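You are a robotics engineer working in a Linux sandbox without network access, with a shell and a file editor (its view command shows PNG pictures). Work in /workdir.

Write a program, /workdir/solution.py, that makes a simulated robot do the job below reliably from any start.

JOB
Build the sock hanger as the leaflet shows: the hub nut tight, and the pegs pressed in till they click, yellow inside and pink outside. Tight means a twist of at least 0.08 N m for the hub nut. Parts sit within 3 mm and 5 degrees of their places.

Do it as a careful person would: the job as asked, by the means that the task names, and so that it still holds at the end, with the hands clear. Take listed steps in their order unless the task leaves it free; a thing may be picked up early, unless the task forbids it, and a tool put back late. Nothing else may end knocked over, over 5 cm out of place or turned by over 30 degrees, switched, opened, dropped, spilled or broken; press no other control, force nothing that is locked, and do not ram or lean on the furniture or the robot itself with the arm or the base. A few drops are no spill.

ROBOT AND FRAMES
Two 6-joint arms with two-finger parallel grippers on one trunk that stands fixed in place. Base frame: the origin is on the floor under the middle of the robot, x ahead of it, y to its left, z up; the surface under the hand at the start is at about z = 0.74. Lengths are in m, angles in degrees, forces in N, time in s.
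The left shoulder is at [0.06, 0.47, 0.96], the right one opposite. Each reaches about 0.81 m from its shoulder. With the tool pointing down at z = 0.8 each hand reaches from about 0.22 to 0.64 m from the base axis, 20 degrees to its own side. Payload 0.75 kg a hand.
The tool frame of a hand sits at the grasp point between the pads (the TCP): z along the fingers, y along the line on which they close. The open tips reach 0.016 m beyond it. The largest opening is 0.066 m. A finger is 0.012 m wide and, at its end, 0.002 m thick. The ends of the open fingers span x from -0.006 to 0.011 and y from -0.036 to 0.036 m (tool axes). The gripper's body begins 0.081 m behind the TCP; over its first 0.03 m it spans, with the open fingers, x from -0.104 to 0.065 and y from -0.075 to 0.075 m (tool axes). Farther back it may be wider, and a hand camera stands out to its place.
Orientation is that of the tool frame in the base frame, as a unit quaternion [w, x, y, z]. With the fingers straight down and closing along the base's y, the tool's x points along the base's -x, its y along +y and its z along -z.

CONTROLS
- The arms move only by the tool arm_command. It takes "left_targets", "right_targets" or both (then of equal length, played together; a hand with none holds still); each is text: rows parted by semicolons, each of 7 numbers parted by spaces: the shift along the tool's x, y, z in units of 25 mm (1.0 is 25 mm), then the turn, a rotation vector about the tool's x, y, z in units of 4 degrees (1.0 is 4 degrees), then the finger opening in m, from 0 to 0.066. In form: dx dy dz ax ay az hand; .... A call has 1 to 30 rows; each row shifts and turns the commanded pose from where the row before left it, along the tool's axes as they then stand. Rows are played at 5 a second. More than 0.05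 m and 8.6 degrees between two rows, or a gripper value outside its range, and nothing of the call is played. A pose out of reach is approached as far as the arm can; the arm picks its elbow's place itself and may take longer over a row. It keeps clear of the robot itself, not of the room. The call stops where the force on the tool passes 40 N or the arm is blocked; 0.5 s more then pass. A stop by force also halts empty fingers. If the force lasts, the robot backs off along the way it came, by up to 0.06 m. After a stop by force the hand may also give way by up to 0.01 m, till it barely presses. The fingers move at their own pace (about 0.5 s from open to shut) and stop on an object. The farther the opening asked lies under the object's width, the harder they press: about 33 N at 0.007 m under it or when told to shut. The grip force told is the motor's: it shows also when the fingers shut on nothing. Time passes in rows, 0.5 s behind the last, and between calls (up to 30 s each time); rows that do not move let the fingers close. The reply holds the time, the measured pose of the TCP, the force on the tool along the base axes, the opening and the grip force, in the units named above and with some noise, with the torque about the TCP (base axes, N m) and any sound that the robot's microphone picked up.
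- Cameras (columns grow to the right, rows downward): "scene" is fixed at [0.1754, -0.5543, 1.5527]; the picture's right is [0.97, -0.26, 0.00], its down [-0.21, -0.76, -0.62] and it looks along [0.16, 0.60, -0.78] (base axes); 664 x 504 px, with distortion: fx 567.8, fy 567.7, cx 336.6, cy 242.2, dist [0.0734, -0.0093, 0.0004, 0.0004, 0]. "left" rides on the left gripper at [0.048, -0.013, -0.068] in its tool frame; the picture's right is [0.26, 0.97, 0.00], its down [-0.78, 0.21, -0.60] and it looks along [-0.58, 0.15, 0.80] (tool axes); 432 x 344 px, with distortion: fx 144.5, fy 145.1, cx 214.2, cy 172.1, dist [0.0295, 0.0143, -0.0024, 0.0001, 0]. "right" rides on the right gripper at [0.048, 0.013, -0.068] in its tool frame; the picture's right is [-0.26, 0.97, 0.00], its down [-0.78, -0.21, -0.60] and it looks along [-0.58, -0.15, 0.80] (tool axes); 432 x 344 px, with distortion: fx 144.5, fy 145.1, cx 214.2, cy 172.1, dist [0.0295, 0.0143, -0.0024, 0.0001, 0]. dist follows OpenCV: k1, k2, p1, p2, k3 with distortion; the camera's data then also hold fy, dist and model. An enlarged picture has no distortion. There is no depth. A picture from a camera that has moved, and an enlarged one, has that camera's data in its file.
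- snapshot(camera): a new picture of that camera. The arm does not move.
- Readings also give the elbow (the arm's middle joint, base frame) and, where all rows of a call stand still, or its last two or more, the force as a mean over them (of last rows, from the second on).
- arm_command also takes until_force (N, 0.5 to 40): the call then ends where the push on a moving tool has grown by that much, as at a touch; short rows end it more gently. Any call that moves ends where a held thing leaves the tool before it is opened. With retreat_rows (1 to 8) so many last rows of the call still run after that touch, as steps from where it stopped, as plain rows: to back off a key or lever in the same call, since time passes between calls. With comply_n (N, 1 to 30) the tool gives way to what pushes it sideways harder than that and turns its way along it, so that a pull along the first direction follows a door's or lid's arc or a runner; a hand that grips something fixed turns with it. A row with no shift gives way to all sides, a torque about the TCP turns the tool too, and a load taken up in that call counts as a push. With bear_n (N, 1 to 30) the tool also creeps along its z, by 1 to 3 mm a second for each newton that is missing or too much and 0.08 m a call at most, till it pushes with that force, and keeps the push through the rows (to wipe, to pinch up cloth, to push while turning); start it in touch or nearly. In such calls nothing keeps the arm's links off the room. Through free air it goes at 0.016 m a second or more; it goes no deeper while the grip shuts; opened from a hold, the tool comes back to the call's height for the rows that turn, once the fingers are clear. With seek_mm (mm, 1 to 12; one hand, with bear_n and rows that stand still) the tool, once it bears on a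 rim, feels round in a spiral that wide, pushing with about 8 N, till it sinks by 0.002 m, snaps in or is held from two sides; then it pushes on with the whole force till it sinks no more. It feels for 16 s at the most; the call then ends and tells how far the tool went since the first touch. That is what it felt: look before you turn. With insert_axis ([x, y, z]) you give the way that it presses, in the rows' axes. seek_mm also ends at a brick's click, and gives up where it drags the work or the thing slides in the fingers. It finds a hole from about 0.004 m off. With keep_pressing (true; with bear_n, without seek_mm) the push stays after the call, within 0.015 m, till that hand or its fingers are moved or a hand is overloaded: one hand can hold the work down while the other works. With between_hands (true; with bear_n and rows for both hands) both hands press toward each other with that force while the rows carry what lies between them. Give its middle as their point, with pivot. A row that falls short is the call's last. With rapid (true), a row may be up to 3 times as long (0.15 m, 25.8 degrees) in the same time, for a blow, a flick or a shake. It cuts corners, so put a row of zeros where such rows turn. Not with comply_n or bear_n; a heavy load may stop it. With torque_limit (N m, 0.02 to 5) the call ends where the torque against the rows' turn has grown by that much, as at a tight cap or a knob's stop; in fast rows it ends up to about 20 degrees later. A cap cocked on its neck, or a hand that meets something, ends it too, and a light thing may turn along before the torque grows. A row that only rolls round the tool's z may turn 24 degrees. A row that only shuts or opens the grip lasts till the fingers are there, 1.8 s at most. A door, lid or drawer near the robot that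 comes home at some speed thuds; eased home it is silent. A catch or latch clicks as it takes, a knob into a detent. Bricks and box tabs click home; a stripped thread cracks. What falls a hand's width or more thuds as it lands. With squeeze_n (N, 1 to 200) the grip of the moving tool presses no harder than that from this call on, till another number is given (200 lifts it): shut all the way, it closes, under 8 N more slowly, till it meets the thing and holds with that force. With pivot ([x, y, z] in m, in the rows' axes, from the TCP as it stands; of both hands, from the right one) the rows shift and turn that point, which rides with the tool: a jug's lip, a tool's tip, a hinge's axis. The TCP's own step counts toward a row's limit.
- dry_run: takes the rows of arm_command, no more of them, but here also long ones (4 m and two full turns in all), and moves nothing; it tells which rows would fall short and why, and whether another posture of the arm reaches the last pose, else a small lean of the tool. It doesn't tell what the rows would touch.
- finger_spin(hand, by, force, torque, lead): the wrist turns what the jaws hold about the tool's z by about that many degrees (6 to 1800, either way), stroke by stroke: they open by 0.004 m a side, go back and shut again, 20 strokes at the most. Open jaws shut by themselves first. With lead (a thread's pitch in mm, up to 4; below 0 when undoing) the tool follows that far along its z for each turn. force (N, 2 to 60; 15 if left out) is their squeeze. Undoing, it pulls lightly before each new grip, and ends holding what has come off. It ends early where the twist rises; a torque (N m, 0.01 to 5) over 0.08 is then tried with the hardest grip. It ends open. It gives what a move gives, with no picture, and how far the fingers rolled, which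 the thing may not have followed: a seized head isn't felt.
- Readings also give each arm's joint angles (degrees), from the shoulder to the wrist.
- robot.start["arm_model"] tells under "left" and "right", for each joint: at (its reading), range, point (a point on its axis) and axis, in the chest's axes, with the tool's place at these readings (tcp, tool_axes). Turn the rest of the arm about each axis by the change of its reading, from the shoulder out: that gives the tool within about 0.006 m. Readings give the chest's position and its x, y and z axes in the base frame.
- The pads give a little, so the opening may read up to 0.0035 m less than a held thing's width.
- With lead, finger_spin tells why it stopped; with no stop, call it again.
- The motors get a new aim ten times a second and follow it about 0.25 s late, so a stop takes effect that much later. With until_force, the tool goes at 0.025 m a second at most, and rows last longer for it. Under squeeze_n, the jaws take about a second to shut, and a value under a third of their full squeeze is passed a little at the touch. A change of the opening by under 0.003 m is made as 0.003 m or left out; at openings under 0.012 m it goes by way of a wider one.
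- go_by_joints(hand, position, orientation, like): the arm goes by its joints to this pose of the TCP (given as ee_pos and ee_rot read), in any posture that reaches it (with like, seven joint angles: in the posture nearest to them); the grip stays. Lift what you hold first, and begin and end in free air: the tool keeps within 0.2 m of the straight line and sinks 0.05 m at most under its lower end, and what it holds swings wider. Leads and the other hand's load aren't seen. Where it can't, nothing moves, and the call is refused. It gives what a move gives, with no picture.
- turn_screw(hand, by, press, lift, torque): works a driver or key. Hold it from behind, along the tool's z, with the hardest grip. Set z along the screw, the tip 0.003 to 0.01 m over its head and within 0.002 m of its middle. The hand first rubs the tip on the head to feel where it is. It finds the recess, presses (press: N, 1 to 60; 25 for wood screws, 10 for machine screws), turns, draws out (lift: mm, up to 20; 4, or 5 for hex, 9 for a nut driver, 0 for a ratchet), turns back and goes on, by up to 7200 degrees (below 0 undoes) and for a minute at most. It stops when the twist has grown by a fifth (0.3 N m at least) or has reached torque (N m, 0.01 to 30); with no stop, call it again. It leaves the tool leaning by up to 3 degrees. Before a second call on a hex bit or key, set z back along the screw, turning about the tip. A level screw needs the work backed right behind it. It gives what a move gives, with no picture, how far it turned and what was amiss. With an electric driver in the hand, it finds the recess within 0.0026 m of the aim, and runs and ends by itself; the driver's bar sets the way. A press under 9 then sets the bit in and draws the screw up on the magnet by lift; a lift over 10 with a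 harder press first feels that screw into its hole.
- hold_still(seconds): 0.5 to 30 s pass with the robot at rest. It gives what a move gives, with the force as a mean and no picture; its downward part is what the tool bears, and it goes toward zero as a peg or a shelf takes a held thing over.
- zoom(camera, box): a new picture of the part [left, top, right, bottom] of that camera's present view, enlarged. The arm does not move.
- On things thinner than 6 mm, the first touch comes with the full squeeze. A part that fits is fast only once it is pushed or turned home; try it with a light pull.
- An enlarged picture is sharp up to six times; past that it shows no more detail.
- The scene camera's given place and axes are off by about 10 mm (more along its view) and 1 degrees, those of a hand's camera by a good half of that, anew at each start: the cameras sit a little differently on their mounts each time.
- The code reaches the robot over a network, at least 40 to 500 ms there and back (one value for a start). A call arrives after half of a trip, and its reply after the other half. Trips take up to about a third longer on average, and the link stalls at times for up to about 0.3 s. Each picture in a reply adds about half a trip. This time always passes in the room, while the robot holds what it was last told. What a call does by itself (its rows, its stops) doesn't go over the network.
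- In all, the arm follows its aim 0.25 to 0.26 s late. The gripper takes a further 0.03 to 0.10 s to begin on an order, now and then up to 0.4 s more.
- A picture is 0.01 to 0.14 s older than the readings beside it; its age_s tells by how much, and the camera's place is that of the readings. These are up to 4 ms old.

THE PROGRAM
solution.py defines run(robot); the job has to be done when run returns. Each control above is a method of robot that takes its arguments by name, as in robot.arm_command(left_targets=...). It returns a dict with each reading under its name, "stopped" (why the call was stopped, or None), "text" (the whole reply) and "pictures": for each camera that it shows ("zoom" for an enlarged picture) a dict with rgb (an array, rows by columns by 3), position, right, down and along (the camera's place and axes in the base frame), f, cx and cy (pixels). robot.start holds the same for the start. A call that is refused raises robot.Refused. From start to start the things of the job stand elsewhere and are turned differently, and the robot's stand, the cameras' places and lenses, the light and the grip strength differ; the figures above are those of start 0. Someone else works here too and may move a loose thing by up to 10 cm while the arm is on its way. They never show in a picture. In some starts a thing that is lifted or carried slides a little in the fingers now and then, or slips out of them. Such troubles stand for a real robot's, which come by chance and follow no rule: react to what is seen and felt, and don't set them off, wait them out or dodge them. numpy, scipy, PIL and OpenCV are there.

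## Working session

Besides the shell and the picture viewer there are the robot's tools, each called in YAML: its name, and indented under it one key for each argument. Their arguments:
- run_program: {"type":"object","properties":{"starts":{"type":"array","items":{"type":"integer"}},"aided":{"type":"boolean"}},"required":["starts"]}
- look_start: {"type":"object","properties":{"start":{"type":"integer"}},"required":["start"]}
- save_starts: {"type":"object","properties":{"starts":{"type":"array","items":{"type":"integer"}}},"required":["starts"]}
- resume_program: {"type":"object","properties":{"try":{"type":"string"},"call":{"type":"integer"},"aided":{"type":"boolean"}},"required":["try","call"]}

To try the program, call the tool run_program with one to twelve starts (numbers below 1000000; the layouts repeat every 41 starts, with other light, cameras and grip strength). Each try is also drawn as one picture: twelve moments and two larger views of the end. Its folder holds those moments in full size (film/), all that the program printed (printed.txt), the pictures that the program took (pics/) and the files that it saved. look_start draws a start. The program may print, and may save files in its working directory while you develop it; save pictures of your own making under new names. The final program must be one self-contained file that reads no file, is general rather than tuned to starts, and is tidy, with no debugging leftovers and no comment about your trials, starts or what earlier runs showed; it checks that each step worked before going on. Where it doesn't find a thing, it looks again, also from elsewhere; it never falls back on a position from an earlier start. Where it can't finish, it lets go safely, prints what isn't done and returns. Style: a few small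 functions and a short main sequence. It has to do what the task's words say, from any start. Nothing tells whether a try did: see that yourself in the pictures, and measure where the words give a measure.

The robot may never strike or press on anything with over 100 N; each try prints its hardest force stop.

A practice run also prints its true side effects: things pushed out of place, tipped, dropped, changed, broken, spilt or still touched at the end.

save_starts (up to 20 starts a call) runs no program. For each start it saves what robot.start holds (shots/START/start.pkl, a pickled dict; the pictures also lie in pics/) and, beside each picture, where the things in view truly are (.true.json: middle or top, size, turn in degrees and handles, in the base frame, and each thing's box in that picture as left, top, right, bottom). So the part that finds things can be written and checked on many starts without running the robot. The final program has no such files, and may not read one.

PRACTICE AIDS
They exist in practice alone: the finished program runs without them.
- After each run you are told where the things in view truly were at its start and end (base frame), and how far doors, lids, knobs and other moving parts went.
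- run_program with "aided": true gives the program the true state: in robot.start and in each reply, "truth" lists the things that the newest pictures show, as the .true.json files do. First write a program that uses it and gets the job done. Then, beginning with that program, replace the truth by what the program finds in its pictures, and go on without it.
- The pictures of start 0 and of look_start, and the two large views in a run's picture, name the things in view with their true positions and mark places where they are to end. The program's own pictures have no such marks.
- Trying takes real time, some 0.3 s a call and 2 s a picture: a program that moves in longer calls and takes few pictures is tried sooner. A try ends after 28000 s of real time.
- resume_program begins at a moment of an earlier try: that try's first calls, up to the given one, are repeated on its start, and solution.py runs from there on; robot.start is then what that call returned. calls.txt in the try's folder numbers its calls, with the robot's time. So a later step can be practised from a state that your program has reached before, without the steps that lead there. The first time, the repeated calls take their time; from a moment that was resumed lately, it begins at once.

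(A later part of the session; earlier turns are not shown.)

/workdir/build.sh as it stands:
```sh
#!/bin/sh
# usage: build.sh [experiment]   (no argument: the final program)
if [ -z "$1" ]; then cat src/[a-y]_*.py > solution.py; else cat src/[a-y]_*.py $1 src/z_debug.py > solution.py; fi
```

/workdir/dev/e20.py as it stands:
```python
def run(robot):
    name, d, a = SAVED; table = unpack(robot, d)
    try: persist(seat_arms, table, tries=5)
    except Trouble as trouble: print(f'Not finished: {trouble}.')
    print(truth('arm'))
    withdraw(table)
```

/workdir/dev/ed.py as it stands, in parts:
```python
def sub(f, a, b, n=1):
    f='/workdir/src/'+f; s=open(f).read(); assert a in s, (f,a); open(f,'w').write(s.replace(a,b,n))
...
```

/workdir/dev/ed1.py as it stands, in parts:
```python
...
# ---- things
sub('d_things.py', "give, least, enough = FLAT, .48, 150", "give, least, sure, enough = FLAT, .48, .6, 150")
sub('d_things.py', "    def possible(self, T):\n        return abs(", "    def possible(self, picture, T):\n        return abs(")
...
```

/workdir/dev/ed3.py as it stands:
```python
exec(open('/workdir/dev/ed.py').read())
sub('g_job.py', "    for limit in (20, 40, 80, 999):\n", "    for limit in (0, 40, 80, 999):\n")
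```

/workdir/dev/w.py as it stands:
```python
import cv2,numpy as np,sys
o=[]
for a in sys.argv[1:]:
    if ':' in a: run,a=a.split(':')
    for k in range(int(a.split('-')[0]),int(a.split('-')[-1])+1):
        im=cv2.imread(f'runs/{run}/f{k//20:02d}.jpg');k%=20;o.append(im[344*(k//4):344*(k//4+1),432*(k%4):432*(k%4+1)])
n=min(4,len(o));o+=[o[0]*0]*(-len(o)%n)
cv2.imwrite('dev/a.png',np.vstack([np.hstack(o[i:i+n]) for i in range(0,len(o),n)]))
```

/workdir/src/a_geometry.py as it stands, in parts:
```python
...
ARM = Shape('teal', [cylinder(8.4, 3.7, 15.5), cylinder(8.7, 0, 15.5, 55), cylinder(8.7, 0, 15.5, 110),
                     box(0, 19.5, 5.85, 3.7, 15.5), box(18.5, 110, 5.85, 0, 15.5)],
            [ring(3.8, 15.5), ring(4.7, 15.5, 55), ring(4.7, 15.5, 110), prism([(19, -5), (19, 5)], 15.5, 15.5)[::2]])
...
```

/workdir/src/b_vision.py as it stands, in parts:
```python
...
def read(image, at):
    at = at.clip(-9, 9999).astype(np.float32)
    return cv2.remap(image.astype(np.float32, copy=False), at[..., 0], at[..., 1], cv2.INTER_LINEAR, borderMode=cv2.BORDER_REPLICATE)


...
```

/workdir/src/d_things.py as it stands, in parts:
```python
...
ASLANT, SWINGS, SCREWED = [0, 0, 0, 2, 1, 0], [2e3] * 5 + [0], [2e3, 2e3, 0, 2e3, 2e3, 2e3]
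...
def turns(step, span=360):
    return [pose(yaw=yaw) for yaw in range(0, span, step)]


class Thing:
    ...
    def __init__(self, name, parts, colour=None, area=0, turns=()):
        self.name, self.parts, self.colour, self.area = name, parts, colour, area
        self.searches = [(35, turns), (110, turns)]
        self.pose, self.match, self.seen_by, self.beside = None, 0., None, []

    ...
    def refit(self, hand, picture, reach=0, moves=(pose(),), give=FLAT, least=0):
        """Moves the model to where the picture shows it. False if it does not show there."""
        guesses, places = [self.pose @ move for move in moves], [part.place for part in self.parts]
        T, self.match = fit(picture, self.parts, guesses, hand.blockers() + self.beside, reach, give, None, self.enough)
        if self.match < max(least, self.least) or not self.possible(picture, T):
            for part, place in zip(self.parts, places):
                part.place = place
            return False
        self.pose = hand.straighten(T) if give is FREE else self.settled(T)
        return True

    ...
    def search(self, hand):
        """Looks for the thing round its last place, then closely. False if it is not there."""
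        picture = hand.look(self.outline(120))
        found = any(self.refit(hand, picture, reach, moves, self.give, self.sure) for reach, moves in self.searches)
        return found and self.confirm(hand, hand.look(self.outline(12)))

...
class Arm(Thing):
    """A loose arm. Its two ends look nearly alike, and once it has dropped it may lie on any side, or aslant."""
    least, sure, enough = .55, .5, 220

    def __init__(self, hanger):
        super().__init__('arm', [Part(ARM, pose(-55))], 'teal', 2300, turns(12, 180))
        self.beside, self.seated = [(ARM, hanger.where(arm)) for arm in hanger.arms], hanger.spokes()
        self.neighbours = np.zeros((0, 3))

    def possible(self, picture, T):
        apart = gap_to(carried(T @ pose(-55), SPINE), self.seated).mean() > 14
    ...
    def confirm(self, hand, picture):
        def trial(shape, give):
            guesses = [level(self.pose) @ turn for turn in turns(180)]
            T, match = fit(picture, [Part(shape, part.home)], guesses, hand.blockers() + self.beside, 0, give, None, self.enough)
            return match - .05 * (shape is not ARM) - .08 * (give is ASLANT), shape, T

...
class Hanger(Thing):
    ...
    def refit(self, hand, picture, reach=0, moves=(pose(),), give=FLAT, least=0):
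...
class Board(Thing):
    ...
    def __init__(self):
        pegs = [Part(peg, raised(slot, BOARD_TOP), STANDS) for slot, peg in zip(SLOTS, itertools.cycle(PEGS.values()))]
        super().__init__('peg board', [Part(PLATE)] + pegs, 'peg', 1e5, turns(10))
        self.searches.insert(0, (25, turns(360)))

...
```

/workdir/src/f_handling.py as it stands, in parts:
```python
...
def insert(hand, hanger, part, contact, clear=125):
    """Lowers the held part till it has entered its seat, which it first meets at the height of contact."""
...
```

```bash
cd /workdir; python - <<'E'
exec(open('/workdir/dev/ed.py').read())
sub('d_things.py', "self.searches = [(35, turns), (110, turns)]", "self.searches = [(35, turns, self.sure), (110, turns, self.sure)]")
sub('d_things.py', "if self.match < max(least, self.least) or", "if self.match < (least or self.least) or")
sub('d_things.py', "found = any(self.refit(hand, picture, reach, moves, self.give, self.sure) for reach, moves in self.searches)", "found = any(self.refit(hand, picture, reach, moves, self.give, least) for reach, moves, least in self.searches)")
sub('d_things.py', "least, sure, enough = .55, .5, 220", "least, sure, enough = .55, .55, 220")
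sub('d_things.py', "        self.neighbours = np.zeros((0, 3))\n", "        self.neighbours = np.zeros((0, 3))\n        self.searches.append((110, turns(12, 180), .36))\n")
sub('d_things.py', "self.searches.insert(0, (25, turns(360)))", "self.searches.insert(0, (25, turns(360), self.sure))")
sub('d_things.py', "return match - .05 * (shape is not ARM) - .08 * (give is ASLANT), shape, T", "return match - .07 * (shape is not ARM) - .08 * (give is ASLANT), shape, T")
E
python dev/res.py 041_start29 592 dev/e20.py
```

```text
041_start29 seat_arm 592
```

resume_program:
  try: "041_start29"
  call: 592
  aided: true

```text
start 29: the program ran to its end; ended at 1280 s after 232 calls; force stops 0; side effects: none; picture: runs/043_start29/film.png
truly, at the start (base frame, m): hanger hub middle [0.647, -0.064, 0.755], turned 5.0 degrees; hanger arm middle [0.347, 0.331, 0.748], turned -123.0 degrees; hanger arm middle [0.611, 0.182, 0.748], turned -71.0 degrees; hanger arm middle [0.515, -0.015, 0.748], turned 12.0 degrees; hanger arm middle [0.711, 0.318, 0.748], turned -53.0 degrees; hanger arm middle [0.564, 0.345, 0.748], turned 81.0 degrees; hanger arm middle [0.437, 0.096, 0.748], turned -38.0 degrees; yellow hanger peg middle [0.438, -0.235, 0.783], turned 4.0 degrees; pink hanger peg middle [0.445, -0.327, 0.783], turned 4.0 degrees; yellow hanger peg middle [0.338, -0.242, 0.783], turned 4.0 degrees; pink hanger peg middle [0.345, -0.334, 0.783], turned 4.0 degrees; yellow hanger peg middle [0.342, -0.288, 0.783], turned 4.0 degrees; pink hanger peg middle [0.385, -0.193, 0.783], turned 4.0 degrees; yellow hanger peg middle [0.392, -0.285, 0.783], turned 4.0 degrees; pink hanger peg middle [0.395, -0.331, 0.783], turned 4.0 degrees; yellow hanger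 peg middle [0.335, -0.197, 0.783], turned 4.0 degrees
truly, at the end (base frame, m): hanger hub middle [0.394, 0.224, 0.755], turned 106.0 degrees; hanger arm middle [0.415, 0.317, 0.748], turned 108.0 degrees; hanger arm middle [0.52, 0.216, 0.748], turned -15.0 degrees; hanger arm middle [0.359, 0.257, 0.748], turned 166.0 degrees; hanger arm middle [0.381, 0.178, 0.748], turned -135.0 degrees; hanger arm middle [0.498, 0.297, 0.748], turned 46.0 degrees; hanger arm middle [0.463, 0.157, 0.748], turned -73.0 degrees; yellow hanger peg middle [0.438, -0.235, 0.783], turned 4.0 degrees; pink hanger peg middle [0.445, -0.327, 0.783], turned 4.0 degrees; yellow hanger peg middle [0.338, -0.242, 0.783], turned 4.0 degrees; pink hanger peg middle [0.345, -0.334, 0.783], turned 4.0 degrees; yellow hanger peg middle [0.342, -0.288, 0.783], turned 4.0 degrees; pink hanger peg middle [0.385, -0.193, 0.783], turned 4.0 degrees; yellow hanger peg middle [0.392, -0.285, 0.783], turned 4.0 degrees; pink hanger peg middle [0.395, -0.331, 0.783], turned 4.0 degrees; yellow hanger peg middle [0.335, -0.197, 0.783], turned 4.0 degrees
an arm was not lying on its feet; trying again
an arm was not lying on its feet; trying again
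[('hanger arm', array([415., 317., 748.]), 108.0, 0), ('hanger arm', array([520., 216., 748.]), -15.0, 0), ('hanger arm', array([359., 257., 748.]), 166.0, 0), ('hanger arm', array([381., 178., 748.]), -135.0, 0), ('hanger arm', array([498., 297., 748.]), 46.0, 0), ('hanger arm', array([463., 157., 748.]), -73.0, 0)]
cpu 25 frames 104 pictures 46
```

```bash
cd /workdir; cut -c1-220 runs/043*/log.txt; python dev/w.py 043_start29:12-23
```

```text
== seat_arm call 594 t907
 inspect hub f3 t919 [440.6 239.9] True q0.81 left [441.2 239.8 741. ] -163 [ 2.5  1.1  0.7 -0.3 -0.9]
 inspect arm f13 t938 [380.4 234.8] True q0.79 left [359.6 222.1 751.6] -138 (180, array([0., 0.]), 51)
  hover f15 t952 left arm q0.69 lean 0 stretch 401 off [-0.1  0.3 -0.5]
  take f15 t961 left arm [397.2 260.2 751.2] q0.69 gap 11.0 lean 0 [-0.  -0.1  0.7]
  set_down f15 t974 [-2.3  7.9 -7.6 -0.5  0.5  0.4] F5
  roll_over f15 t985 [('hanger arm', array([415., 317., 748.]), 108.0, 0), ('hanger arm', array([520., 216., 748.]), -15.0, 0), ('hanger arm', array([354., -52., 749.]), 81.0, 90), ('hanger arm', array([381., 178., 748.]
an arm was not lying on its feet; trying again
== seat_arm call 644 t985
 inspect hub f18 t995 [441.2 239.8] True q0.83 left [441.  239.7 740.4] -163 [ 2.5  1.   0.8 -0.3 -0.9]
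 inspect arm f30 t1013 [363.7 -23.5] True q0.90 left [357.8 -46.4 742. ] 83 (90, array([0., 0.]), 0)
   plan None calls 0 cpu 0.0 [ 350.9 -101. ] (25, 999)
 inspect arm f40 t1027 [357.8 -46.4] True q0.89 right [352.8 -43.  734.3] 82 (90, array([0., 0.]), 0)
  hover f42 t1040 right arm q0.84 lean 0 stretch 503 off [0.7 0.1 1.8]
  take f42 t1047 right arm [346.  -96.9 734.2] q0.84 gap 15.0 lean 0 [ 0.3 -0.  -1.7]
  set_down f42 t1053 [ 2.7 -1.2  1.3  0.  -0.4 -0.3] F7
  put f42 t1062 [287.5 -17.6 742. ] 60 height 48
 inspect arm f52 t1074 [315.  30.] True q0.92 left [325.4  29.3 742.2] 61 (90, array([0., 0.]), 0)
  hover f54 t1089 left arm q0.78 lean 0 stretch 519 off [ 0.1 -0.2 -0.3]
  take f54 t1098 left arm [299.  -18.3 741.6] q0.78 gap 14.7 lean 0 [0.1 0.1 0.5]
  set_down f54 t1107 [-3.6  3.1 -2.6  0.   0.6  0.3] F2
  roll_over f54 t1118 [('hanger arm', array([415., 317., 748.]), 108.0, 0), ('hanger arm', array([520., 216., 748.]), -15.0, 0), ('hanger arm', array([356., -54., 748.]), 81.0, 0), ('hanger arm', array([381., 178., 748.]
an arm was not lying on its feet; trying again
== seat_arm call 726 t1118
 inspect hub f57 t1127 [441.  239.7] True q0.81 left [441.1 239.8 740.3] -163 [ 2.5  1.   0.6 -0.4 -0.9]
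 inspect arm f67 t1145 [365.2 -24.2] True q0.90 left [360.7 -49.2 741.9] 83 (0, array([0., 0.]), 0)
   plan None calls 0 cpu 0.0 [ 353.5 -103.7] (25, 999)
 inspect arm f77 t1159 [360.7 -49.2] True q0.93 right [355.1 -45.8 734.2] 82 (0, array([0., 0.]), 0)
  hover f79 t1172 right arm q0.89 lean 0 stretch 503 off [0.6 0.7 2. ]
  take f79 t1180 right arm [347.9 -99.3 734. ] q0.89 gap 11.0 lean 0 [ 0.1  3.6 -2. ]
  set_down f79 t1186 [ 3.4 -0.3  1.4  0.  -0.7  0. ] F8
  put f79 t1194 [297.5 -12.6 741.9] 60 height 48
 inspect arm f89 t1206 [325.  35.] True q0.91 left [335.5  37.  741.4] 61 (0, array([0., 0.]), 0)
  hover f91 t1223 left arm q0.75 lean 0 stretch 533 off [0.4 0.7 0.2]
  take f91 t1232 left arm [308.  -11.6 740.9] q0.75 gap 10.7 lean 0 [0.6 0.5 0.1]
  compare f95 t1244 [-4.  10.6 61.7] q0.80 0.77 F-2 [0.6 2.5 1. ]
  compare f97 t1249 [-4.8 -2.2 30.3] q0.85 0.81 F0 [0.6 1.7 1.2]
  compare f99 t1254 [-0.1  0.1  6. ] q0.86 0.81 F2 [0.5 2.4 1.6]
  compare f101 t1257 [-0.4  0.2  0.6] q0.83 0.80 F10 [0.5 2.2 1.6]
 inspect hub f104 t1276 [440.6 242.8] True q0.82 left [440.7 239.2 739.7] -162 [ 1.8  0.5  0.2 -0.8 -1.6 -0.1]
  leave f104 t1276 q0.82 part 0.93 teal False [ 0.  -0.   0.   0.   0.  -0.1]
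[('hanger arm', array([415., 317., 748.]), 108.0, 0), ('hanger arm', array([520., 216., 748.]), -15.0, 0), ('hanger arm', array([359., 257., 748.]), 166.0, 0), ('hanger arm', array([381., 178., 748.]), -135.0, 0), ('hang
cpu 25 frames 104 pictures 46
```

View /workdir/runs/043_start29/film.png

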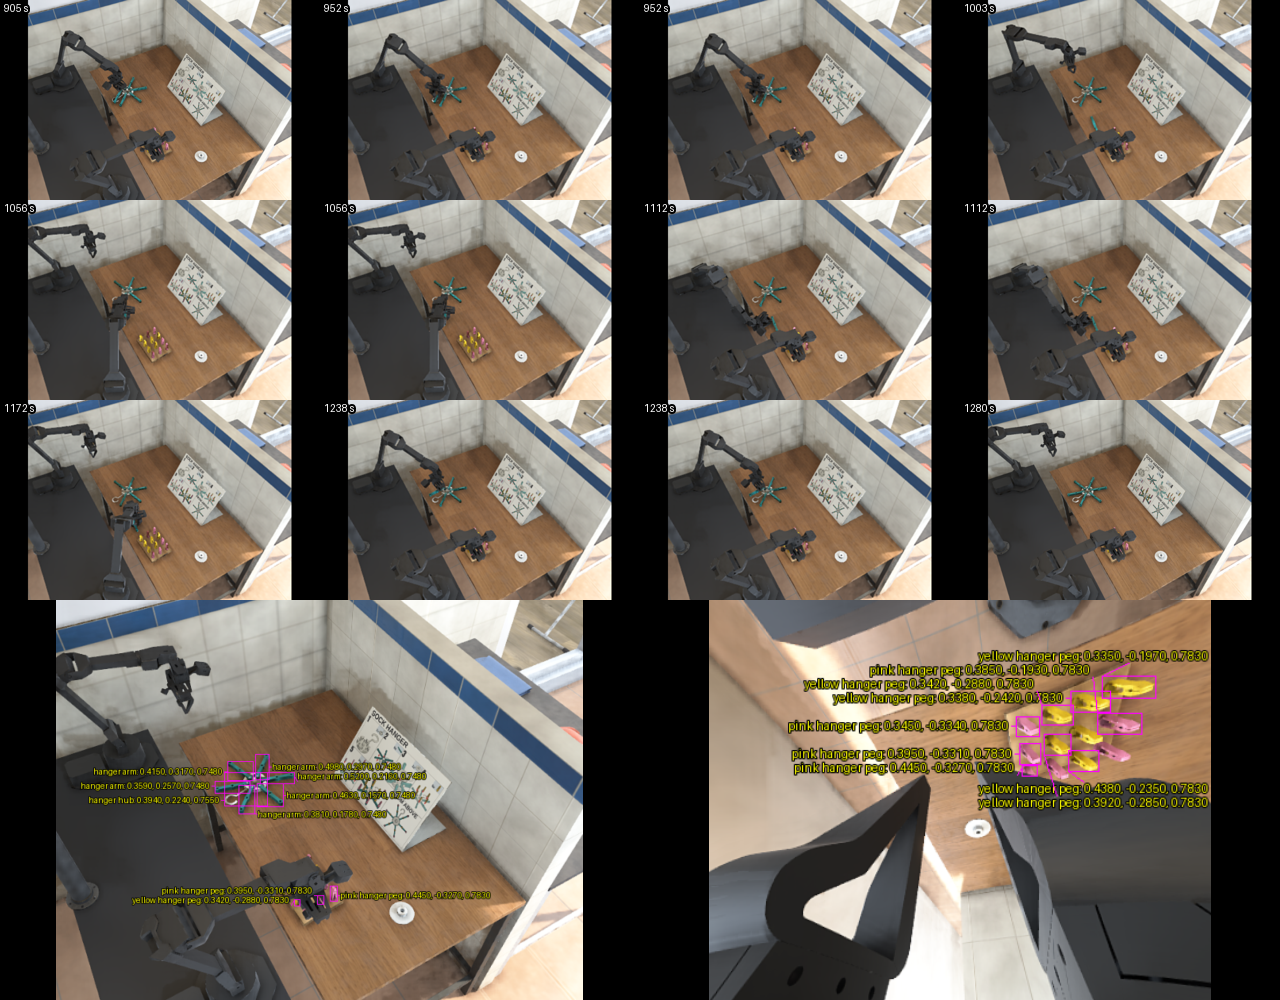

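```bash
cd /workdir; ls runs | awk -F_ '{a[$1]=a[$1]" "$2} END{for(k in a) print k, a[k]}' | sort | tail -14; ./build.sh dev/log.py; python -c "import ast;ast.parse(open('solution.py').read())"; df -h . | tail -1; du -sh runs
```

```text
030  start16
031  start16
032  start16
033  start16
034  start0 start1 start13 start26 start30 start34
035  start0 start10 start13 start19 start24 start26 start27 start30 start33 start34 start38 start6
036  start0
037  start0
038  start0
039  start10
040  start19
041  start0 start10 start18 start19 start24 start26 start27 start29 start30 start33 start34 start6
042  start29
043  start29
/dev/vda        252G  6.3G   75G   8% /
4.6G	runs
```

run_program:
  starts: [18,27,29,2,5,9,11,17,21,25,32,37]
  aided: true

```text
start 18: the program ran to its end; ended at 2207 s after 1616 calls; force stops 0; side effects: none; picture: runs/044_start18/film.png
truly, at the start (base frame, m): hanger hub middle [0.458, -0.005, 0.755], turned 164.0 degrees; hanger arm middle [0.281, 0.357, 0.748], turned -83.0 degrees; hanger arm middle [0.298, 0.212, 0.748], turned -66.0 degrees; hanger arm middle [0.549, 0.446, 0.748], turned -7.0 degrees; hanger arm middle [0.463, 0.187, 0.748], turned -114.0 degrees; hanger arm middle [0.714, 0.305, 0.748], turned -62.0 degrees; hanger arm middle [0.382, 0.368, 0.748], turned -140.0 degrees; yellow hanger peg middle [0.475, -0.201, 0.783], turned 26.0 degrees; pink hanger peg middle [0.515, -0.284, 0.783], turned 26.0 degrees; yellow hanger peg middle [0.385, -0.245, 0.783], turned 26.0 degrees; pink hanger peg middle [0.425, -0.327, 0.783], turned 26.0 degrees; yellow hanger peg middle [0.405, -0.286, 0.783], turned 26.0 degrees; pink hanger peg middle [0.41, -0.181, 0.783], turned 26.0 degrees; yellow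 hanger peg middle [0.45, -0.264, 0.783], turned 26.0 degrees; pink hanger peg middle [0.47, -0.306, 0.783], turned 26.0 degrees; yellow hanger peg middle [0.365, -0.203, 0.783], turned 26.0 degrees
truly, at the end (base frame, m): hanger hub middle [0.372, 0.197, 0.755], turned 129.0 degrees; hanger arm middle [0.356, 0.291, 0.748], turned 129.0 degrees; hanger arm middle [0.438, 0.305, 0.748], turned 69.0 degrees; hanger arm middle [0.326, 0.214, 0.748], turned -172.0 degrees; hanger arm middle [0.379, 0.149, 0.748], turned -111.0 degrees; hanger arm middle [0.461, 0.162, 0.748], turned -51.0 degrees; hanger arm middle [0.49, 0.241, 0.748], turned 10.0 degrees; yellow hanger peg middle [0.327, 0.214, 0.783], turned -172.0 degrees; pink hanger peg middle [0.272, 0.206, 0.783], turned -172.0 degrees; yellow hanger peg middle [0.461, 0.162, 0.783], turned -49.0 degrees; pink hanger peg middle [0.321, 0.334, 0.784], turned 130.0 degrees; yellow hanger peg middle [0.379, 0.15, 0.783], turned -111.0 degrees; pink hanger peg middle [0.495, 0.12, 0.783], turned -50.0 degrees; yellow hanger peg middle [0.438, 0.304, 0.783], turned 69.0 degrees; pink hanger peg middle [0.457, 0.356, 0.783], turned 69.0 degrees; yellow hanger peg middle [0.49, 0.241, 0.783], turned 11.0 degrees
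cpu 305 frames 495 pictures 313

start 27: the program ran to its end; ended at 3545 s after 2202 calls; force stops 0; side effects: none; picture: runs/044_start27/film.png
truly, at the start (base frame, m): hanger hub middle [0.452, 0.118, 0.755], turned -101.0 degrees; hanger arm middle [0.295, 0.524, 0.748], turned 84.0 degrees; hanger arm middle [0.423, 0.27, 0.748], turned -102.0 degrees; hanger arm middle [0.609, 0.46, 0.748], turned -107.0 degrees; hanger arm middle [0.351, 0.395, 0.748], turned -85.0 degrees; hanger arm middle [0.259, 0.209, 0.748], turned -36.0 degrees; yellow hanger peg middle [0.542, -0.089, 0.783], turned -9.0 degrees; pink hanger peg middle [0.528, -0.18, 0.783], turned -9.0 degrees; yellow hanger peg middle [0.444, -0.073, 0.783], turned -9.0 degrees; pink hanger peg middle [0.429, -0.164, 0.783], turned -9.0 degrees; yellow hanger peg middle [0.436, -0.118, 0.783], turned -9.0 degrees; pink hanger peg middle [0.5, -0.036, 0.783], turned -9.0 degrees; yellow hanger peg middle [0.486, -0.126, 0.783], turned -9.0 degrees; pink hanger peg middle [0.478, -0.172, 0.783], turned -9.0 degrees; yellow hanger peg middle [0.451, -0.028, 0.783], turned -9.0 degrees; pink hanger peg middle [0.535, -0.134, 0.783], turned -9.0 degrees
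truly, at the end (base frame, m): hanger hub middle [0.527, 0.397, 0.755], turned -99.0 degrees; hanger arm middle [0.493, 0.486, 0.748], turned 80.0 degrees; hanger arm middle [0.403, 0.373, 0.748], turned -158.0 degrees; hanger arm middle [0.467, 0.322, 0.748], turned -99.0 degrees; hanger arm middle [0.557, 0.434, 0.748], turned 22.0 degrees; hanger arm middle [0.545, 0.352, 0.748], turned -39.0 degrees; hanger arm middle [0.415, 0.456, 0.748], turned 141.0 degrees; yellow hanger peg middle [0.557, 0.434, 0.784], turned -156.0 degrees; pink hanger peg middle [0.373, 0.491, 0.783], turned -39.0 degrees; yellow hanger peg middle [0.403, 0.374, 0.783], turned 21.0 degrees; pink hanger peg middle [0.502, 0.54, 0.783], turned 81.0 degrees; yellow hanger peg middle [0.544, 0.352, 0.783], turned -40.0 degrees; pink hanger peg middle [0.459, 0.268, 0.783], turned 81.0 degrees; yellow hanger peg middle [0.467, 0.322, 0.783], turned -100.0 degrees; pink hanger peg middle [0.608, 0.455, 0.783], turned 22.0 degrees; yellow hanger peg middle [0.493, 0.486, 0.783], turned -99.0 degrees
no hole for the yellow peg is within reach; trying again
no hole for the yellow peg is within reach; trying again
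cpu 496 frames 567 pictures 387

start 29: the program ran to its end; ended at 3085 s after 1689 calls; force stops 0; side effects: hanger hub on the floor; hanger arm0 on the floor; hanger arm2 on the floor; hanger arm5 on the floor; hanger cap on the floor; hanger arm3 is still touched; picture: runs/044_start29/film.png
truly, at the start (base frame, m): hanger hub middle [0.647, -0.064, 0.755], turned 5.0 degrees; hanger arm middle [0.347, 0.331, 0.748], turned -123.0 degrees; hanger arm middle [0.611, 0.182, 0.748], turned -71.0 degrees; hanger arm middle [0.515, -0.015, 0.748], turned 12.0 degrees; hanger arm middle [0.711, 0.318, 0.748], turned -53.0 degrees; hanger arm middle [0.564, 0.345, 0.748], turned 81.0 degrees; hanger arm middle [0.437, 0.096, 0.748], turned -38.0 degrees; yellow hanger peg middle [0.438, -0.235, 0.783], turned 4.0 degrees; pink hanger peg middle [0.445, -0.327, 0.783], turned 4.0 degrees; yellow hanger peg middle [0.338, -0.242, 0.783], turned 4.0 degrees; pink hanger peg middle [0.345, -0.334, 0.783], turned 4.0 degrees; yellow hanger peg middle [0.342, -0.288, 0.783], turned 4.0 degrees; pink hanger peg middle [0.385, -0.193, 0.783], turned 4.0 degrees; yellow hanger peg middle [0.392, -0.285, 0.783], turned 4.0 degrees; pink hanger peg middle [0.395, -0.331, 0.783], turned 4.0 degrees; yellow hanger peg middle [0.335, -0.197, 0.783], turned 4.0 degrees
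truly, at the end (base frame, m): hanger hub middle [0.221, -0.084, 0.053], turned 115.0 degrees; hanger arm middle [0.261, -0.113, 0.036], turned -4.0 degrees; hanger arm middle [0.157, -0.186, 0.077], turned -108.0 degrees; hanger arm middle [0.235, -0.045, 0.056], turned 50.0 degrees; hanger arm middle [0.164, -0.034, 0.098], turned 103.0 degrees; hanger arm middle [0.114, -0.124, 0.111], turned -164.0 degrees; hanger arm middle [0.228, -0.172, 0.039], turned -52.0 degrees; yellow hanger peg middle [0.439, -0.236, 0.783], turned 4.0 degrees; pink hanger peg middle [0.445, -0.328, 0.783], turned 4.0 degrees; yellow hanger peg middle [0.339, -0.243, 0.783], turned 4.0 degrees; pink hanger peg middle [0.346, -0.335, 0.783], turned 4.0 degrees; yellow hanger peg middle [0.342, -0.289, 0.783], turned 4.0 degrees; pink hanger peg middle [0.385, -0.194, 0.783], turned 4.0 degrees; yellow hanger peg middle [0.388, -0.287, 0.764], turned 165.0 degrees; pink hanger peg middle [0.395, -0.331, 0.783], turned 4.0 degrees; yellow hanger peg middle [0.336, -0.197, 0.783], turned 4.0 degrees
the hanger is not where it was; trying again
the hub is not to be seen; trying again
the hub is not to be seen; trying again
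the hub is not to be seen; trying again
the hub is not to be seen; trying again
the hub is not to be seen; trying again
the hub is not to be seen; trying again
Not finished: the hub is not to be seen.
cpu 558 frames 696 pictures 419

start 2: the program ran to its end; ended at 3018 s after 2075 calls; force stops 0; side effects: none; picture: runs/044_start2/film.png
truly, at the start (base frame, m): hanger hub middle [0.406, 0.101, 0.755], turned -62.0 degrees; hanger arm middle [0.307, 0.436, 0.748], turned -72.0 degrees; hanger arm middle [0.317, 0.255, 0.748], turned 163.0 degrees; hanger arm middle [0.408, 0.38, 0.748], turned -76.0 degrees; hanger arm middle [0.543, 0.231, 0.748], turned -12.0 degrees; hanger arm middle [0.486, 0.501, 0.748], turned 91.0 degrees; hanger arm middle [0.513, 0.351, 0.748], turned -85.0 degrees; yellow hanger peg middle [0.495, -0.141, 0.783], turned 5.0 degrees; pink hanger peg middle [0.503, -0.233, 0.783], turned 5.0 degrees; yellow hanger peg middle [0.396, -0.149, 0.783], turned 5.0 degrees; pink hanger peg middle [0.403, -0.241, 0.783], turned 5.0 degrees; yellow hanger peg middle [0.399, -0.195, 0.783], turned 5.0 degrees; pink hanger peg middle [0.442, -0.099, 0.783], turned 5.0 degrees; yellow hanger peg middle [0.449, -0.191, 0.783], turned 5.0 degrees; pink hanger peg middle [0.453, -0.237, 0.783], turned 5.0 degrees; yellow hanger peg middle [0.392, -0.103, 0.783], turned 5.0 degrees
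truly, at the end (base frame, m): hanger hub middle [0.461, 0.444, 0.755], turned 27.0 degrees; hanger arm middle [0.487, 0.485, 0.748], turned 86.0 degrees; hanger arm middle [0.557, 0.439, 0.748], turned 26.0 degrees; hanger arm middle [0.552, 0.357, 0.748], turned -32.0 degrees; hanger arm middle [0.413, 0.446, 0.748], turned 148.0 degrees; hanger arm middle [0.478, 0.319, 0.748], turned -93.0 degrees; hanger arm middle [0.408, 0.364, 0.748], turned -154.0 degrees; yellow hanger peg middle [0.487, 0.485, 0.783], turned 85.0 degrees; pink hanger peg middle [0.491, 0.539, 0.783], turned 88.0 degrees; yellow hanger peg middle [0.408, 0.365, 0.783], turned -154.0 degrees; pink hanger peg middle [0.359, 0.34, 0.783], turned -154.0 degrees; yellow hanger peg middle [0.557, 0.439, 0.783], turned 26.0 degrees; pink hanger peg middle [0.606, 0.464, 0.783], turned 26.0 degrees; yellow hanger peg middle [0.552, 0.357, 0.783], turned -33.0 degrees; pink hanger peg middle [0.476, 0.264, 0.783], turned -94.0 degrees; yellow hanger peg middle [0.478, 0.319, 0.783], turned -93.0 degrees
cpu 425 frames 528 pictures 363

start 5: the program ran to its end; ended at 2849 s after 2086 calls; force stops 0; side effects: none; picture: runs/044_start5/film.png
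truly, at the start (base frame, m): hanger hub middle [0.498, 0.059, 0.755], turned 0.0 degrees; hanger arm middle [0.334, 0.56, 0.748], turned 99.0 degrees; hanger arm middle [0.379, 0.394, 0.748], turned -86.0 degrees; hanger arm middle [0.466, 0.476, 0.748], turned -82.0 degrees; hanger arm middle [0.552, 0.242, 0.748], turned 171.0 degrees; hanger arm middle [0.55, 0.365, 0.748], turned 50.0 degrees; hanger arm middle [0.596, 0.544, 0.748], turned 168.0 degrees; yellow hanger peg middle [0.466, -0.142, 0.783], turned -4.0 degrees; pink hanger peg middle [0.46, -0.234, 0.783], turned -4.0 degrees; yellow hanger peg middle [0.366, -0.136, 0.783], turned -4.0 degrees; pink hanger peg middle [0.36, -0.228, 0.783], turned -4.0 degrees; yellow hanger peg middle [0.363, -0.182, 0.783], turned -4.0 degrees; pink hanger peg middle [0.419, -0.093, 0.783], turned -4.0 degrees; yellow hanger peg middle [0.413, -0.185, 0.783], turned -4.0 degrees; pink hanger peg middle [0.41, -0.231, 0.783], turned -4.0 degrees; yellow hanger peg middle [0.369, -0.09, 0.783], turned -4.0 degrees
truly, at the end (base frame, m): hanger hub middle [0.438, 0.448, 0.755], turned 114.0 degrees; hanger arm middle [0.531, 0.534, 0.748], turned 54.0 degrees; hanger arm middle [0.449, 0.543, 0.748], turned 112.0 degrees; hanger arm middle [0.515, 0.39, 0.748], turned -66.0 degrees; hanger arm middle [0.565, 0.457, 0.748], turned -6.0 degrees; hanger arm middle [0.433, 0.399, 0.748], turned -125.0 degrees; hanger arm middle [0.4, 0.477, 0.748], turned 173.0 degrees; yellow hanger peg middle [0.434, 0.4, 0.783], turned -125.0 degrees; pink hanger peg middle [0.536, 0.341, 0.783], turned -67.0 degrees; yellow hanger peg middle [0.531, 0.533, 0.783], turned 54.0 degrees; pink hanger peg middle [0.428, 0.594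, 0.783], turned 112.0 degrees; yellow hanger peg middle [0.514, 0.391, 0.784], turned -66.0 degrees; pink hanger peg middle [0.619, 0.451, 0.783], turned -6.0 degrees; yellow hanger peg middle [0.4, 0.477, 0.783], turned 173.0 degrees; pink hanger peg middle [0.345, 0.484, 0.783], turned 173.0 degrees; yellow hanger peg middle [0.564, 0.457, 0.783], turned -7.0 degrees
the arm is not where it was; trying again
cpu 430 frames 559 pictures 372

start 9: the program ran to its end; ended at 2675 s after 1974 calls; force stops 0; side effects: none; picture: runs/044_start9/film.png
truly, at the start (base frame, m): hanger hub middle [0.456, 0.097, 0.755], turned -97.0 degrees; hanger arm middle [0.219, 0.415, 0.748], turned -71.0 degrees; hanger arm middle [0.406, 0.207, 0.748], turned 18.0 degrees; hanger arm middle [0.272, 0.138, 0.748], turned 102.0 degrees; hanger arm middle [0.347, 0.395, 0.748], turned -42.0 degrees; hanger arm middle [0.487, 0.269, 0.748], turned -5.0 degrees; hanger arm middle [0.549, 0.403, 0.748], turned 87.0 degrees; yellow hanger peg middle [0.424, -0.225, 0.783], turned -32.0 degrees; pink hanger peg middle [0.374, -0.302, 0.783], turned -32.0 degrees; yellow hanger peg middle [0.339, -0.171, 0.783], turned -32.0 degrees; pink hanger peg middle [0.29, -0.249, 0.783], turned -32.0 degrees; yellow hanger peg middle [0.315, -0.21, 0.783], turned -32.0 degrees; pink hanger peg middle [0.406, -0.159, 0.783], turned -32.0 degrees; yellow hanger peg middle [0.357, -0.237, 0.783], turned -32.0 degrees; pink hanger peg middle [0.332, -0.275, 0.783], turned -32.0 degrees; yellow hanger peg middle [0.364, -0.132, 0.783], turned -32.0 degrees
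truly, at the end (base frame, m): hanger hub middle [0.347, 0.215, 0.755], turned 83.0 degrees; hanger arm middle [0.405, 0.292, 0.748], turned 82.0 degrees; hanger arm middle [0.384, 0.127, 0.748], turned -98.0 degrees; hanger arm middle [0.318, 0.178, 0.748], turned -158.0 degrees; hanger arm middle [0.471, 0.241, 0.748], turned 23.0 degrees; hanger arm middle [0.461, 0.158, 0.748], turned -38.0 degrees; hanger arm middle [0.328, 0.259, 0.748], turned 143.0 degrees; yellow hanger peg middle [0.384, 0.127, 0.783], turned -98.0 degrees; pink hanger peg middle [0.521, 0.262, 0.783], turned 23.0 degrees; yellow hanger peg middle [0.405, 0.292, 0.783], turned 82.0 degrees; pink hanger peg middle [0.413, 0.346, 0.783], turned 83.0 degrees; yellow hanger peg middle [0.328, 0.259, 0.783], turned 143.0 degrees; pink hanger peg middle [0.504, 0.125, 0.783], turned -37.0 degrees; yellow hanger peg middle [0.46, 0.159, 0.783], turned -37.0 degrees; pink hanger peg middle [0.267, 0.157, 0.783], turned -158.0 degrees; yellow hanger peg middle [0.471, 0.241, 0.784], turned 23.0 degrees
cpu 395 frames 533 pictures 344

start 11: the program ran to its end; ended at 3277 s after 2205 calls; force stops 0; side effects: none; picture: runs/044_start11/film.png
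truly, at the start (base frame, m): hanger hub middle [0.377, 0.13, 0.755], turned -90.0 degrees; hanger arm middle [0.228, 0.336, 0.748], turned -141.0 degrees; hanger arm middle [0.617, 0.368, 0.748], turned 10.0 degrees; hanger arm middle [0.353, 0.513, 0.748], turned 119.0 degrees; hanger arm middle [0.301, 0.224, 0.748], turned 164.0 degrees; hanger arm middle [0.49, 0.283, 0.748], turned -94.0 degrees; hanger arm middle [0.415, 0.332, 0.748], turned -88.0 degrees; yellow hanger peg middle [0.383, -0.117, 0.783], turned 11.0 degrees; pink hanger peg middle [0.401, -0.208, 0.783], turned 11.0 degrees; yellow hanger peg middle [0.285, -0.136, 0.783], turned 11.0 degrees; pink hanger peg middle [0.302, -0.226, 0.783], turned 11.0 degrees; yellow hanger peg middle [0.294, -0.181, 0.783], turned 11.0 degrees; pink hanger peg middle [0.326, -0.081, 0.783], turned 11.0 degrees; yellow hanger peg middle [0.343, -0.172, 0.783], turned 11.0 degrees; pink hanger peg middle [0.351, -0.217, 0.783], turned 11.0 degrees; yellow hanger peg middle [0.277, -0.091, 0.783], turned 11.0 degrees
truly, at the end (base frame, m): hanger hub middle [0.347, 0.196, 0.755], turned 110.0 degrees; hanger arm middle [0.42, 0.134, 0.748], turned -71.0 degrees; hanger arm middle [0.362, 0.29, 0.748], turned 111.0 degrees; hanger arm middle [0.339, 0.148, 0.748], turned -129.0 degrees; hanger arm middle [0.473, 0.2, 0.748], turned -8.0 degrees; hanger arm middle [0.444, 0.277, 0.748], turned 51.0 degrees; hanger arm middle [0.309, 0.227, 0.748], turned 169.0 degrees; yellow hanger peg middle [0.309, 0.227, 0.783], turned 170.0 degrees; pink hanger peg middle [0.343, 0.341, 0.783], turned 110.0 degrees; yellow hanger peg middle [0.42, 0.135, 0.783], turned -72.0 degrees; pink hanger peg middle [0.255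, 0.237, 0.783], turned 169.0 degrees; yellow hanger peg middle [0.339, 0.148, 0.783], turned -130.0 degrees; pink hanger peg middle [0.478, 0.32, 0.783], turned 50.0 degrees; yellow hanger peg middle [0.362, 0.29, 0.783], turned 110.0 degrees; pink hanger peg middle [0.528, 0.192, 0.783], turned -8.0 degrees; yellow hanger peg middle [0.473, 0.2, 0.783], turned -9.0 degrees
cpu 482 frames 555 pictures 372

start 17: the program ran to its end; ended at 2103 s after 1296 calls; force stops 1, the hardest at 40 N; side effects: none; picture: runs/044_start17/film.png
truly, at the start (base frame, m): hanger hub middle [0.345, -0.115, 0.755], turned 112.0 degrees; hanger arm middle [0.359, 0.368, 0.748], turned -129.0 degrees; hanger arm middle [0.486, 0.099, 0.748], turned -87.0 degrees; hanger arm middle [0.324, 0.099, 0.748], turned 170.0 degrees; hanger arm middle [0.659, 0.299, 0.748], turned -113.0 degrees; hanger arm middle [0.572, 0.262, 0.748], turned -88.0 degrees; hanger arm middle [0.455, 0.342, 0.748], turned 72.0 degrees; yellow hanger peg middle [0.432, -0.356, 0.783], turned -13.0 degrees; pink hanger peg middle [0.411, -0.445, 0.783], turned -13.0 degrees; yellow hanger peg middle [0.334, -0.333, 0.783], turned -13.0 degrees; pink hanger peg middle [0.314, -0.423, 0.783], turned -13.0 degrees; yellow hanger peg middle [0.324, -0.378, 0.783], turned -13.0 degrees; pink hanger peg middle [0.393, -0.3, 0.783], turned -13.0 degrees; yellow hanger peg middle [0.373, -0.389, 0.783], turned -13.0 degrees; pink hanger peg middle [0.362, -0.434, 0.783], turned -13.0 degrees; yellow hanger peg middle [0.344, -0.288, 0.783], turned -13.0 degrees
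truly, at the end (base frame, m): hanger hub middle [0.392, -0.106, 0.755], turned -126.0 degrees; hanger arm middle [0.436, -0.088, 0.748], turned -7.0 degrees; hanger arm middle [0.319, -0.003, 0.748], turned 115.0 degrees; hanger arm middle [0.406, -0.013, 0.748], turned 50.0 degrees; hanger arm middle [0.394, -0.15, 0.748], turned -58.0 degrees; hanger arm middle [0.271, -0.077, 0.748], turned -178.0 degrees; hanger arm middle [0.31, -0.149, 0.748], turned -119.0 degrees; yellow hanger peg middle [0.31, -0.148, 0.783], turned -118.0 degrees; pink hanger peg middle [0.419, -0.438, 0.783], turned -16.0 degrees; yellow hanger peg middle [0.393, -0.15, 0.783], turned -58.0 degrees; pink hanger peg middle [0.322, -0.411, 0.783], turned -19.0 degrees; yellow hanger peg middle [0.271, -0.077, 0.783], turned -176.0 degrees; pink hanger peg middle [0.407, -0.291, 0.783], turned -13.0 degrees; yellow hanger peg middle [0.436, -0.088, 0.783], turned -10.0 degrees; pink hanger peg middle [0.37, -0.424, 0.783], turned -16.0 degrees; yellow hanger peg middle [0.347, -0.021, 0.758], turned -41.0 degrees
the fingers missed the peg board; trying again
the fingers missed the peg board; trying again
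the fingers missed the peg board; trying again
a part did not stay in its seat; trying again
no yellow peg is left in the board; trying again
no yellow peg is left in the board; trying again
no yellow peg is left in the board; trying again
no yellow peg is left in the board; trying again
no yellow peg is left in the board; trying again
no yellow peg is left in the board; trying again
Not finished: no yellow peg is left in the board.
cpu 205 frames 410 pictures 252

start 21: the program ran to its end; ended at 2433 s after 1799 calls; force stops 0; side effects: none; picture: runs/044_start21/film.png
truly, at the start (base frame, m): hanger hub middle [0.354, -0.039, 0.755], turned 82.0 degrees; hanger arm middle [0.292, 0.163, 0.748], turned -80.0 degrees; hanger arm middle [0.364, 0.31, 0.748], turned -95.0 degrees; hanger arm middle [0.517, 0.243, 0.748], turned 46.0 degrees; hanger arm middle [0.423, 0.145, 0.748], turned -172.0 degrees; hanger arm middle [0.646, 0.262, 0.748], turned -120.0 degrees; hanger arm middle [0.456, 0.086, 0.748], turned -13.0 degrees; yellow hanger peg middle [0.436, -0.256, 0.783], turned -1.0 degrees; pink hanger peg middle [0.435, -0.348, 0.783], turned -1.0 degrees; yellow hanger peg middle [0.336, -0.254, 0.783], turned -1.0 degrees; pink hanger peg middle [0.335, -0.346, 0.783], turned -1.0 degrees; yellow hanger peg middle [0.336, -0.3, 0.783], turned -1.0 degrees; pink hanger peg middle [0.387, -0.209, 0.783], turned -1.0 degrees; yellow hanger peg middle [0.386, -0.301, 0.783], turned -1.0 degrees; pink hanger peg middle [0.385, -0.347, 0.783], turned -1.0 degrees; yellow hanger peg middle [0.337, -0.208, 0.783], turned -1.0 degrees
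truly, at the end (base frame, m): hanger hub middle [0.442, 0.259, 0.755], turned -42.0 degrees; hanger arm middle [0.331, 0.198, 0.748], turned -162.0 degrees; hanger arm middle [0.49, 0.248, 0.748], turned 17.0 degrees; hanger arm middle [0.472, 0.168, 0.748], turned -41.0 degrees; hanger arm middle [0.392, 0.143, 0.748], turned -103.0 degrees; hanger arm middle [0.349, 0.279, 0.748], turned 138.0 degrees; hanger arm middle [0.428, 0.305, 0.748], turned 78.0 degrees; yellow hanger peg middle [0.392, 0.142, 0.783], turned -104.0 degrees; pink hanger peg middle [0.543, 0.264, 0.783], turned 18.0 degrees; yellow hanger peg middle [0.349, 0.279, 0.783], turned 138.0 degrees; pink hanger peg middle [0.514, 0.132, 0.784], turned -40.0 degrees; yellow hanger peg middle [0.472, 0.168, 0.783], turned -38.0 degrees; pink hanger peg middle [0.439, 0.359, 0.783], turned 79.0 degrees; yellow hanger peg middle [0.331, 0.198, 0.783], turned -161.0 degrees; pink hanger peg middle [0.379, 0.089, 0.784], turned -103.0 degrees; yellow hanger peg middle [0.428, 0.305, 0.783], turned 80.0 degrees
the hanger is not where it was; trying again
the hanger is not where it was; trying again
cpu 341 frames 562 pictures 358

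start 25: the program ran to its end; ended at 3412 s after 2371 calls; force stops 0; side effects: none; picture: runs/044_start25/film.png
truly, at the start (base frame, m): hanger hub middle [0.607, 0.241, 0.755], turned -17.0 degrees; hanger arm middle [0.334, 0.437, 0.748], turned -87.0 degrees; hanger arm middle [0.45, 0.542, 0.748], turned -48.0 degrees; hanger arm middle [0.668, 0.445, 0.748], turned 71.0 degrees; hanger arm middle [0.5, 0.252, 0.748], turned -98.0 degrees; hanger arm middle [0.412, 0.335, 0.748], turned -79.0 degrees; hanger arm middle [0.576, 0.424, 0.748], turned 110.0 degrees; yellow hanger peg middle [0.525, -0.146, 0.783], turned 18.0 degrees; pink hanger peg middle [0.553, -0.234, 0.783], turned 18.0 degrees; yellow hanger peg middle [0.429, -0.177, 0.783], turned 18.0 degrees; pink hanger peg middle [0.457, -0.265, 0.783], turned 18.0 degrees; yellow hanger peg middle [0.443, -0.221, 0.783], turned 18.0 degrees; pink hanger peg middle [0.463, -0.118, 0.783], turned 18.0 degrees; yellow hanger peg middle [0.491, -0.205, 0.783], turned 18.0 degrees; pink hanger peg middle [0.505, -0.249, 0.783], turned 18.0 degrees; yellow hanger peg middle [0.415, -0.133, 0.783], turned 18.0 degrees
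truly, at the end (base frame, m): hanger hub middle [0.438, 0.476, 0.755], turned 85.0 degrees; hanger arm middle [0.56, 0.508, 0.748], turned 26.0 degrees; hanger arm middle [0.492, 0.554, 0.748], turned 85.0 degrees; hanger arm middle [0.417, 0.519, 0.748], turned 145.0 degrees; hanger arm middle [0.554, 0.425, 0.748], turned -34.0 degrees; hanger arm middle [0.479, 0.389, 0.748], turned -94.0 degrees; hanger arm middle [0.41, 0.436, 0.748], turned -155.0 degrees; yellow hanger peg middle [0.41, 0.437, 0.783], turned 25.0 degrees; pink hanger peg middle [0.498, 0.609, 0.783], turned 84.0 degrees; yellow hanger peg middle [0.479, 0.389, 0.783], turned -94.0 degrees; pink hanger peg middle [0.599, 0.394, 0.783], turned -35.0 degrees; yellow hanger peg middle [0.493, 0.554, 0.783], turned 85.0 degrees; pink hanger peg middle [0.475, 0.334, 0.783], turned -94.0 degrees; yellow hanger peg middle [0.56, 0.508, 0.783], turned 26.0 degrees; pink hanger peg middle [0.609, 0.532, 0.783], turned 25.0 degrees; yellow hanger peg middle [0.418, 0.519, 0.783], turned 146.0 degrees
no loose arm is to be seen; trying again
no loose arm is to be seen; trying again
no loose arm is to be seen; trying again
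the hanger is not where it was; trying again
no hole for the pink peg is within reach; trying again
cpu 464 frames 772 pictures 491

start 32: the program ran to its end; ended at 2646 s after 2041 calls; force stops 0; side effects: none; picture: runs/044_start32/film.png
truly, at the start (base frame, m): hanger hub middle [0.642, -0.188, 0.755], turned -67.0 degrees; hanger arm middle [0.251, 0.303, 0.748], turned -71.0 degrees; hanger arm middle [0.401, 0.374, 0.748], turned 27.0 degrees; hanger arm middle [0.505, 0.397, 0.748], turned 104.0 degrees; hanger arm middle [0.48, 0.23, 0.748], turned 177.0 degrees; hanger arm middle [0.311, 0.26, 0.748], turned -90.0 degrees; hanger arm middle [0.352, 0.501, 0.748], turned 99.0 degrees; yellow hanger peg middle [0.348, -0.173, 0.783], turned -14.0 degrees; pink hanger peg middle [0.326, -0.262, 0.783], turned -14.0 degrees; yellow hanger peg middle [0.251, -0.149, 0.783], turned -14.0 degrees; pink hanger peg middle [0.229, -0.238, 0.783], turned -14.0 degrees; yellow hanger peg middle [0.24, -0.194, 0.783], turned -14.0 degrees; pink hanger peg middle [0.311, -0.116, 0.783], turned -14.0 degrees; yellow hanger peg middle [0.289, -0.206, 0.783], turned -14.0 degrees; pink hanger peg middle [0.278, -0.25, 0.783], turned -14.0 degrees; yellow hanger peg middle [0.262, -0.104, 0.783], turned -14.0 degrees
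truly, at the end (base frame, m): hanger hub middle [0.349, 0.22, 0.755], turned 76.0 degrees; hanger arm middle [0.377, 0.128, 0.748], turned -103.0 degrees; hanger arm middle [0.415, 0.29, 0.748], turned 76.0 degrees; hanger arm middle [0.475, 0.233, 0.748], turned 17.0 degrees; hanger arm middle [0.316, 0.186, 0.748], turned -164.0 degrees; hanger arm middle [0.335, 0.266, 0.748], turned 136.0 degrees; hanger arm middle [0.455, 0.151, 0.748], turned -44.0 degrees; yellow hanger peg middle [0.335, 0.266, 0.783], turned 138.0 degrees; pink hanger peg middle [0.263, 0.17, 0.783], turned -165.0 degrees; yellow hanger peg middle [0.415, 0.289, 0.783], turned 76.0 degrees; pink hanger peg middle [0.363, 0.074, 0.783], turned -103.0 degrees; yellow hanger peg middle [0.376, 0.128, 0.783], turned -103.0 degrees; pink hanger peg middle [0.527, 0.249, 0.783], turned 17.0 degrees; yellow hanger peg middle [0.316, 0.186, 0.783], turned -163.0 degrees; pink hanger peg middle [0.428, 0.343, 0.783], turned 77.0 degrees; yellow hanger peg middle [0.475, 0.233, 0.783], turned 16.0 degrees
the hanger is not where it was; trying again
the arm is not where it was; trying again
cpu 416 frames 580 pictures 381

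start 37: the program ran to its end; ended at 2664 s after 1727 calls; force stops 0; side effects: none; picture: runs/044_start37/film.png
truly, at the start (base frame, m): hanger hub middle [0.473, -0.077, 0.755], turned 46.0 degrees; hanger arm middle [0.238, 0.266, 0.748], turned -85.0 degrees; hanger arm middle [0.295, 0.138, 0.748], turned -104.0 degrees; hanger arm middle [0.375, 0.106, 0.748], turned 100.0 degrees; hanger arm middle [0.375, 0.323, 0.748], turned -82.0 degrees; hanger arm middle [0.505, 0.148, 0.748], turned 87.0 degrees; hanger arm middle [0.529, 0.294, 0.748], turned -40.0 degrees; yellow hanger peg middle [0.337, -0.309, 0.783], turned -4.0 degrees; pink hanger peg middle [0.33, -0.4, 0.783], turned -4.0 degrees; yellow hanger peg middle [0.237, -0.301, 0.783], turned -4.0 degrees; pink hanger peg middle [0.23, -0.393, 0.783], turned -4.0 degrees; yellow hanger peg middle [0.234, -0.347, 0.783], turned -4.0 degrees; pink hanger peg middle [0.291, -0.259, 0.783], turned -4.0 degrees; yellow hanger peg middle [0.284, -0.351, 0.783], turned -4.0 degrees; pink hanger peg middle [0.28, -0.397, 0.783], turned -4.0 degrees; yellow hanger peg middle [0.241, -0.255, 0.783], turned -4.0 degrees
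truly, at the end (base frame, m): hanger hub middle [0.436, 0.206, 0.755], turned -96.0 degrees; hanger arm middle [0.38, 0.128, 0.748], turned -96.0 degrees; hanger arm middle [0.321, 0.26, 0.748], turned 145.0 degrees; hanger arm middle [0.398, 0.294, 0.748], turned 83.0 degrees; hanger arm middle [0.313, 0.177, 0.748], turned -156.0 degrees; hanger arm middle [0.465, 0.245, 0.748], turned 24.0 degrees; hanger arm middle [0.456, 0.162, 0.748], turned -36.0 degrees; yellow hanger peg middle [0.38, 0.129, 0.783], turned -96.0 degrees; pink hanger peg middle [0.501, 0.129, 0.783], turned -36.0 degrees; yellow hanger peg middle [0.456, 0.162, 0.783], turned -38.0 degrees; pink hanger peg middle [0.277, 0.291, 0.783], turned 146.0 degrees; yellow hanger peg middle [0.465, 0.245, 0.783], turned 24.0 degrees; pink hanger peg middle [0.375, 0.074, 0.783], turned -95.0 degrees; yellow hanger peg middle [0.322, 0.259, 0.783], turned 144.0 degrees; pink hanger peg middle [0.263, 0.155, 0.783], turned -155.0 degrees; yellow hanger peg middle [0.398, 0.293, 0.783], turned 83.0 degrees
cpu 310 frames 473 pictures 328
```

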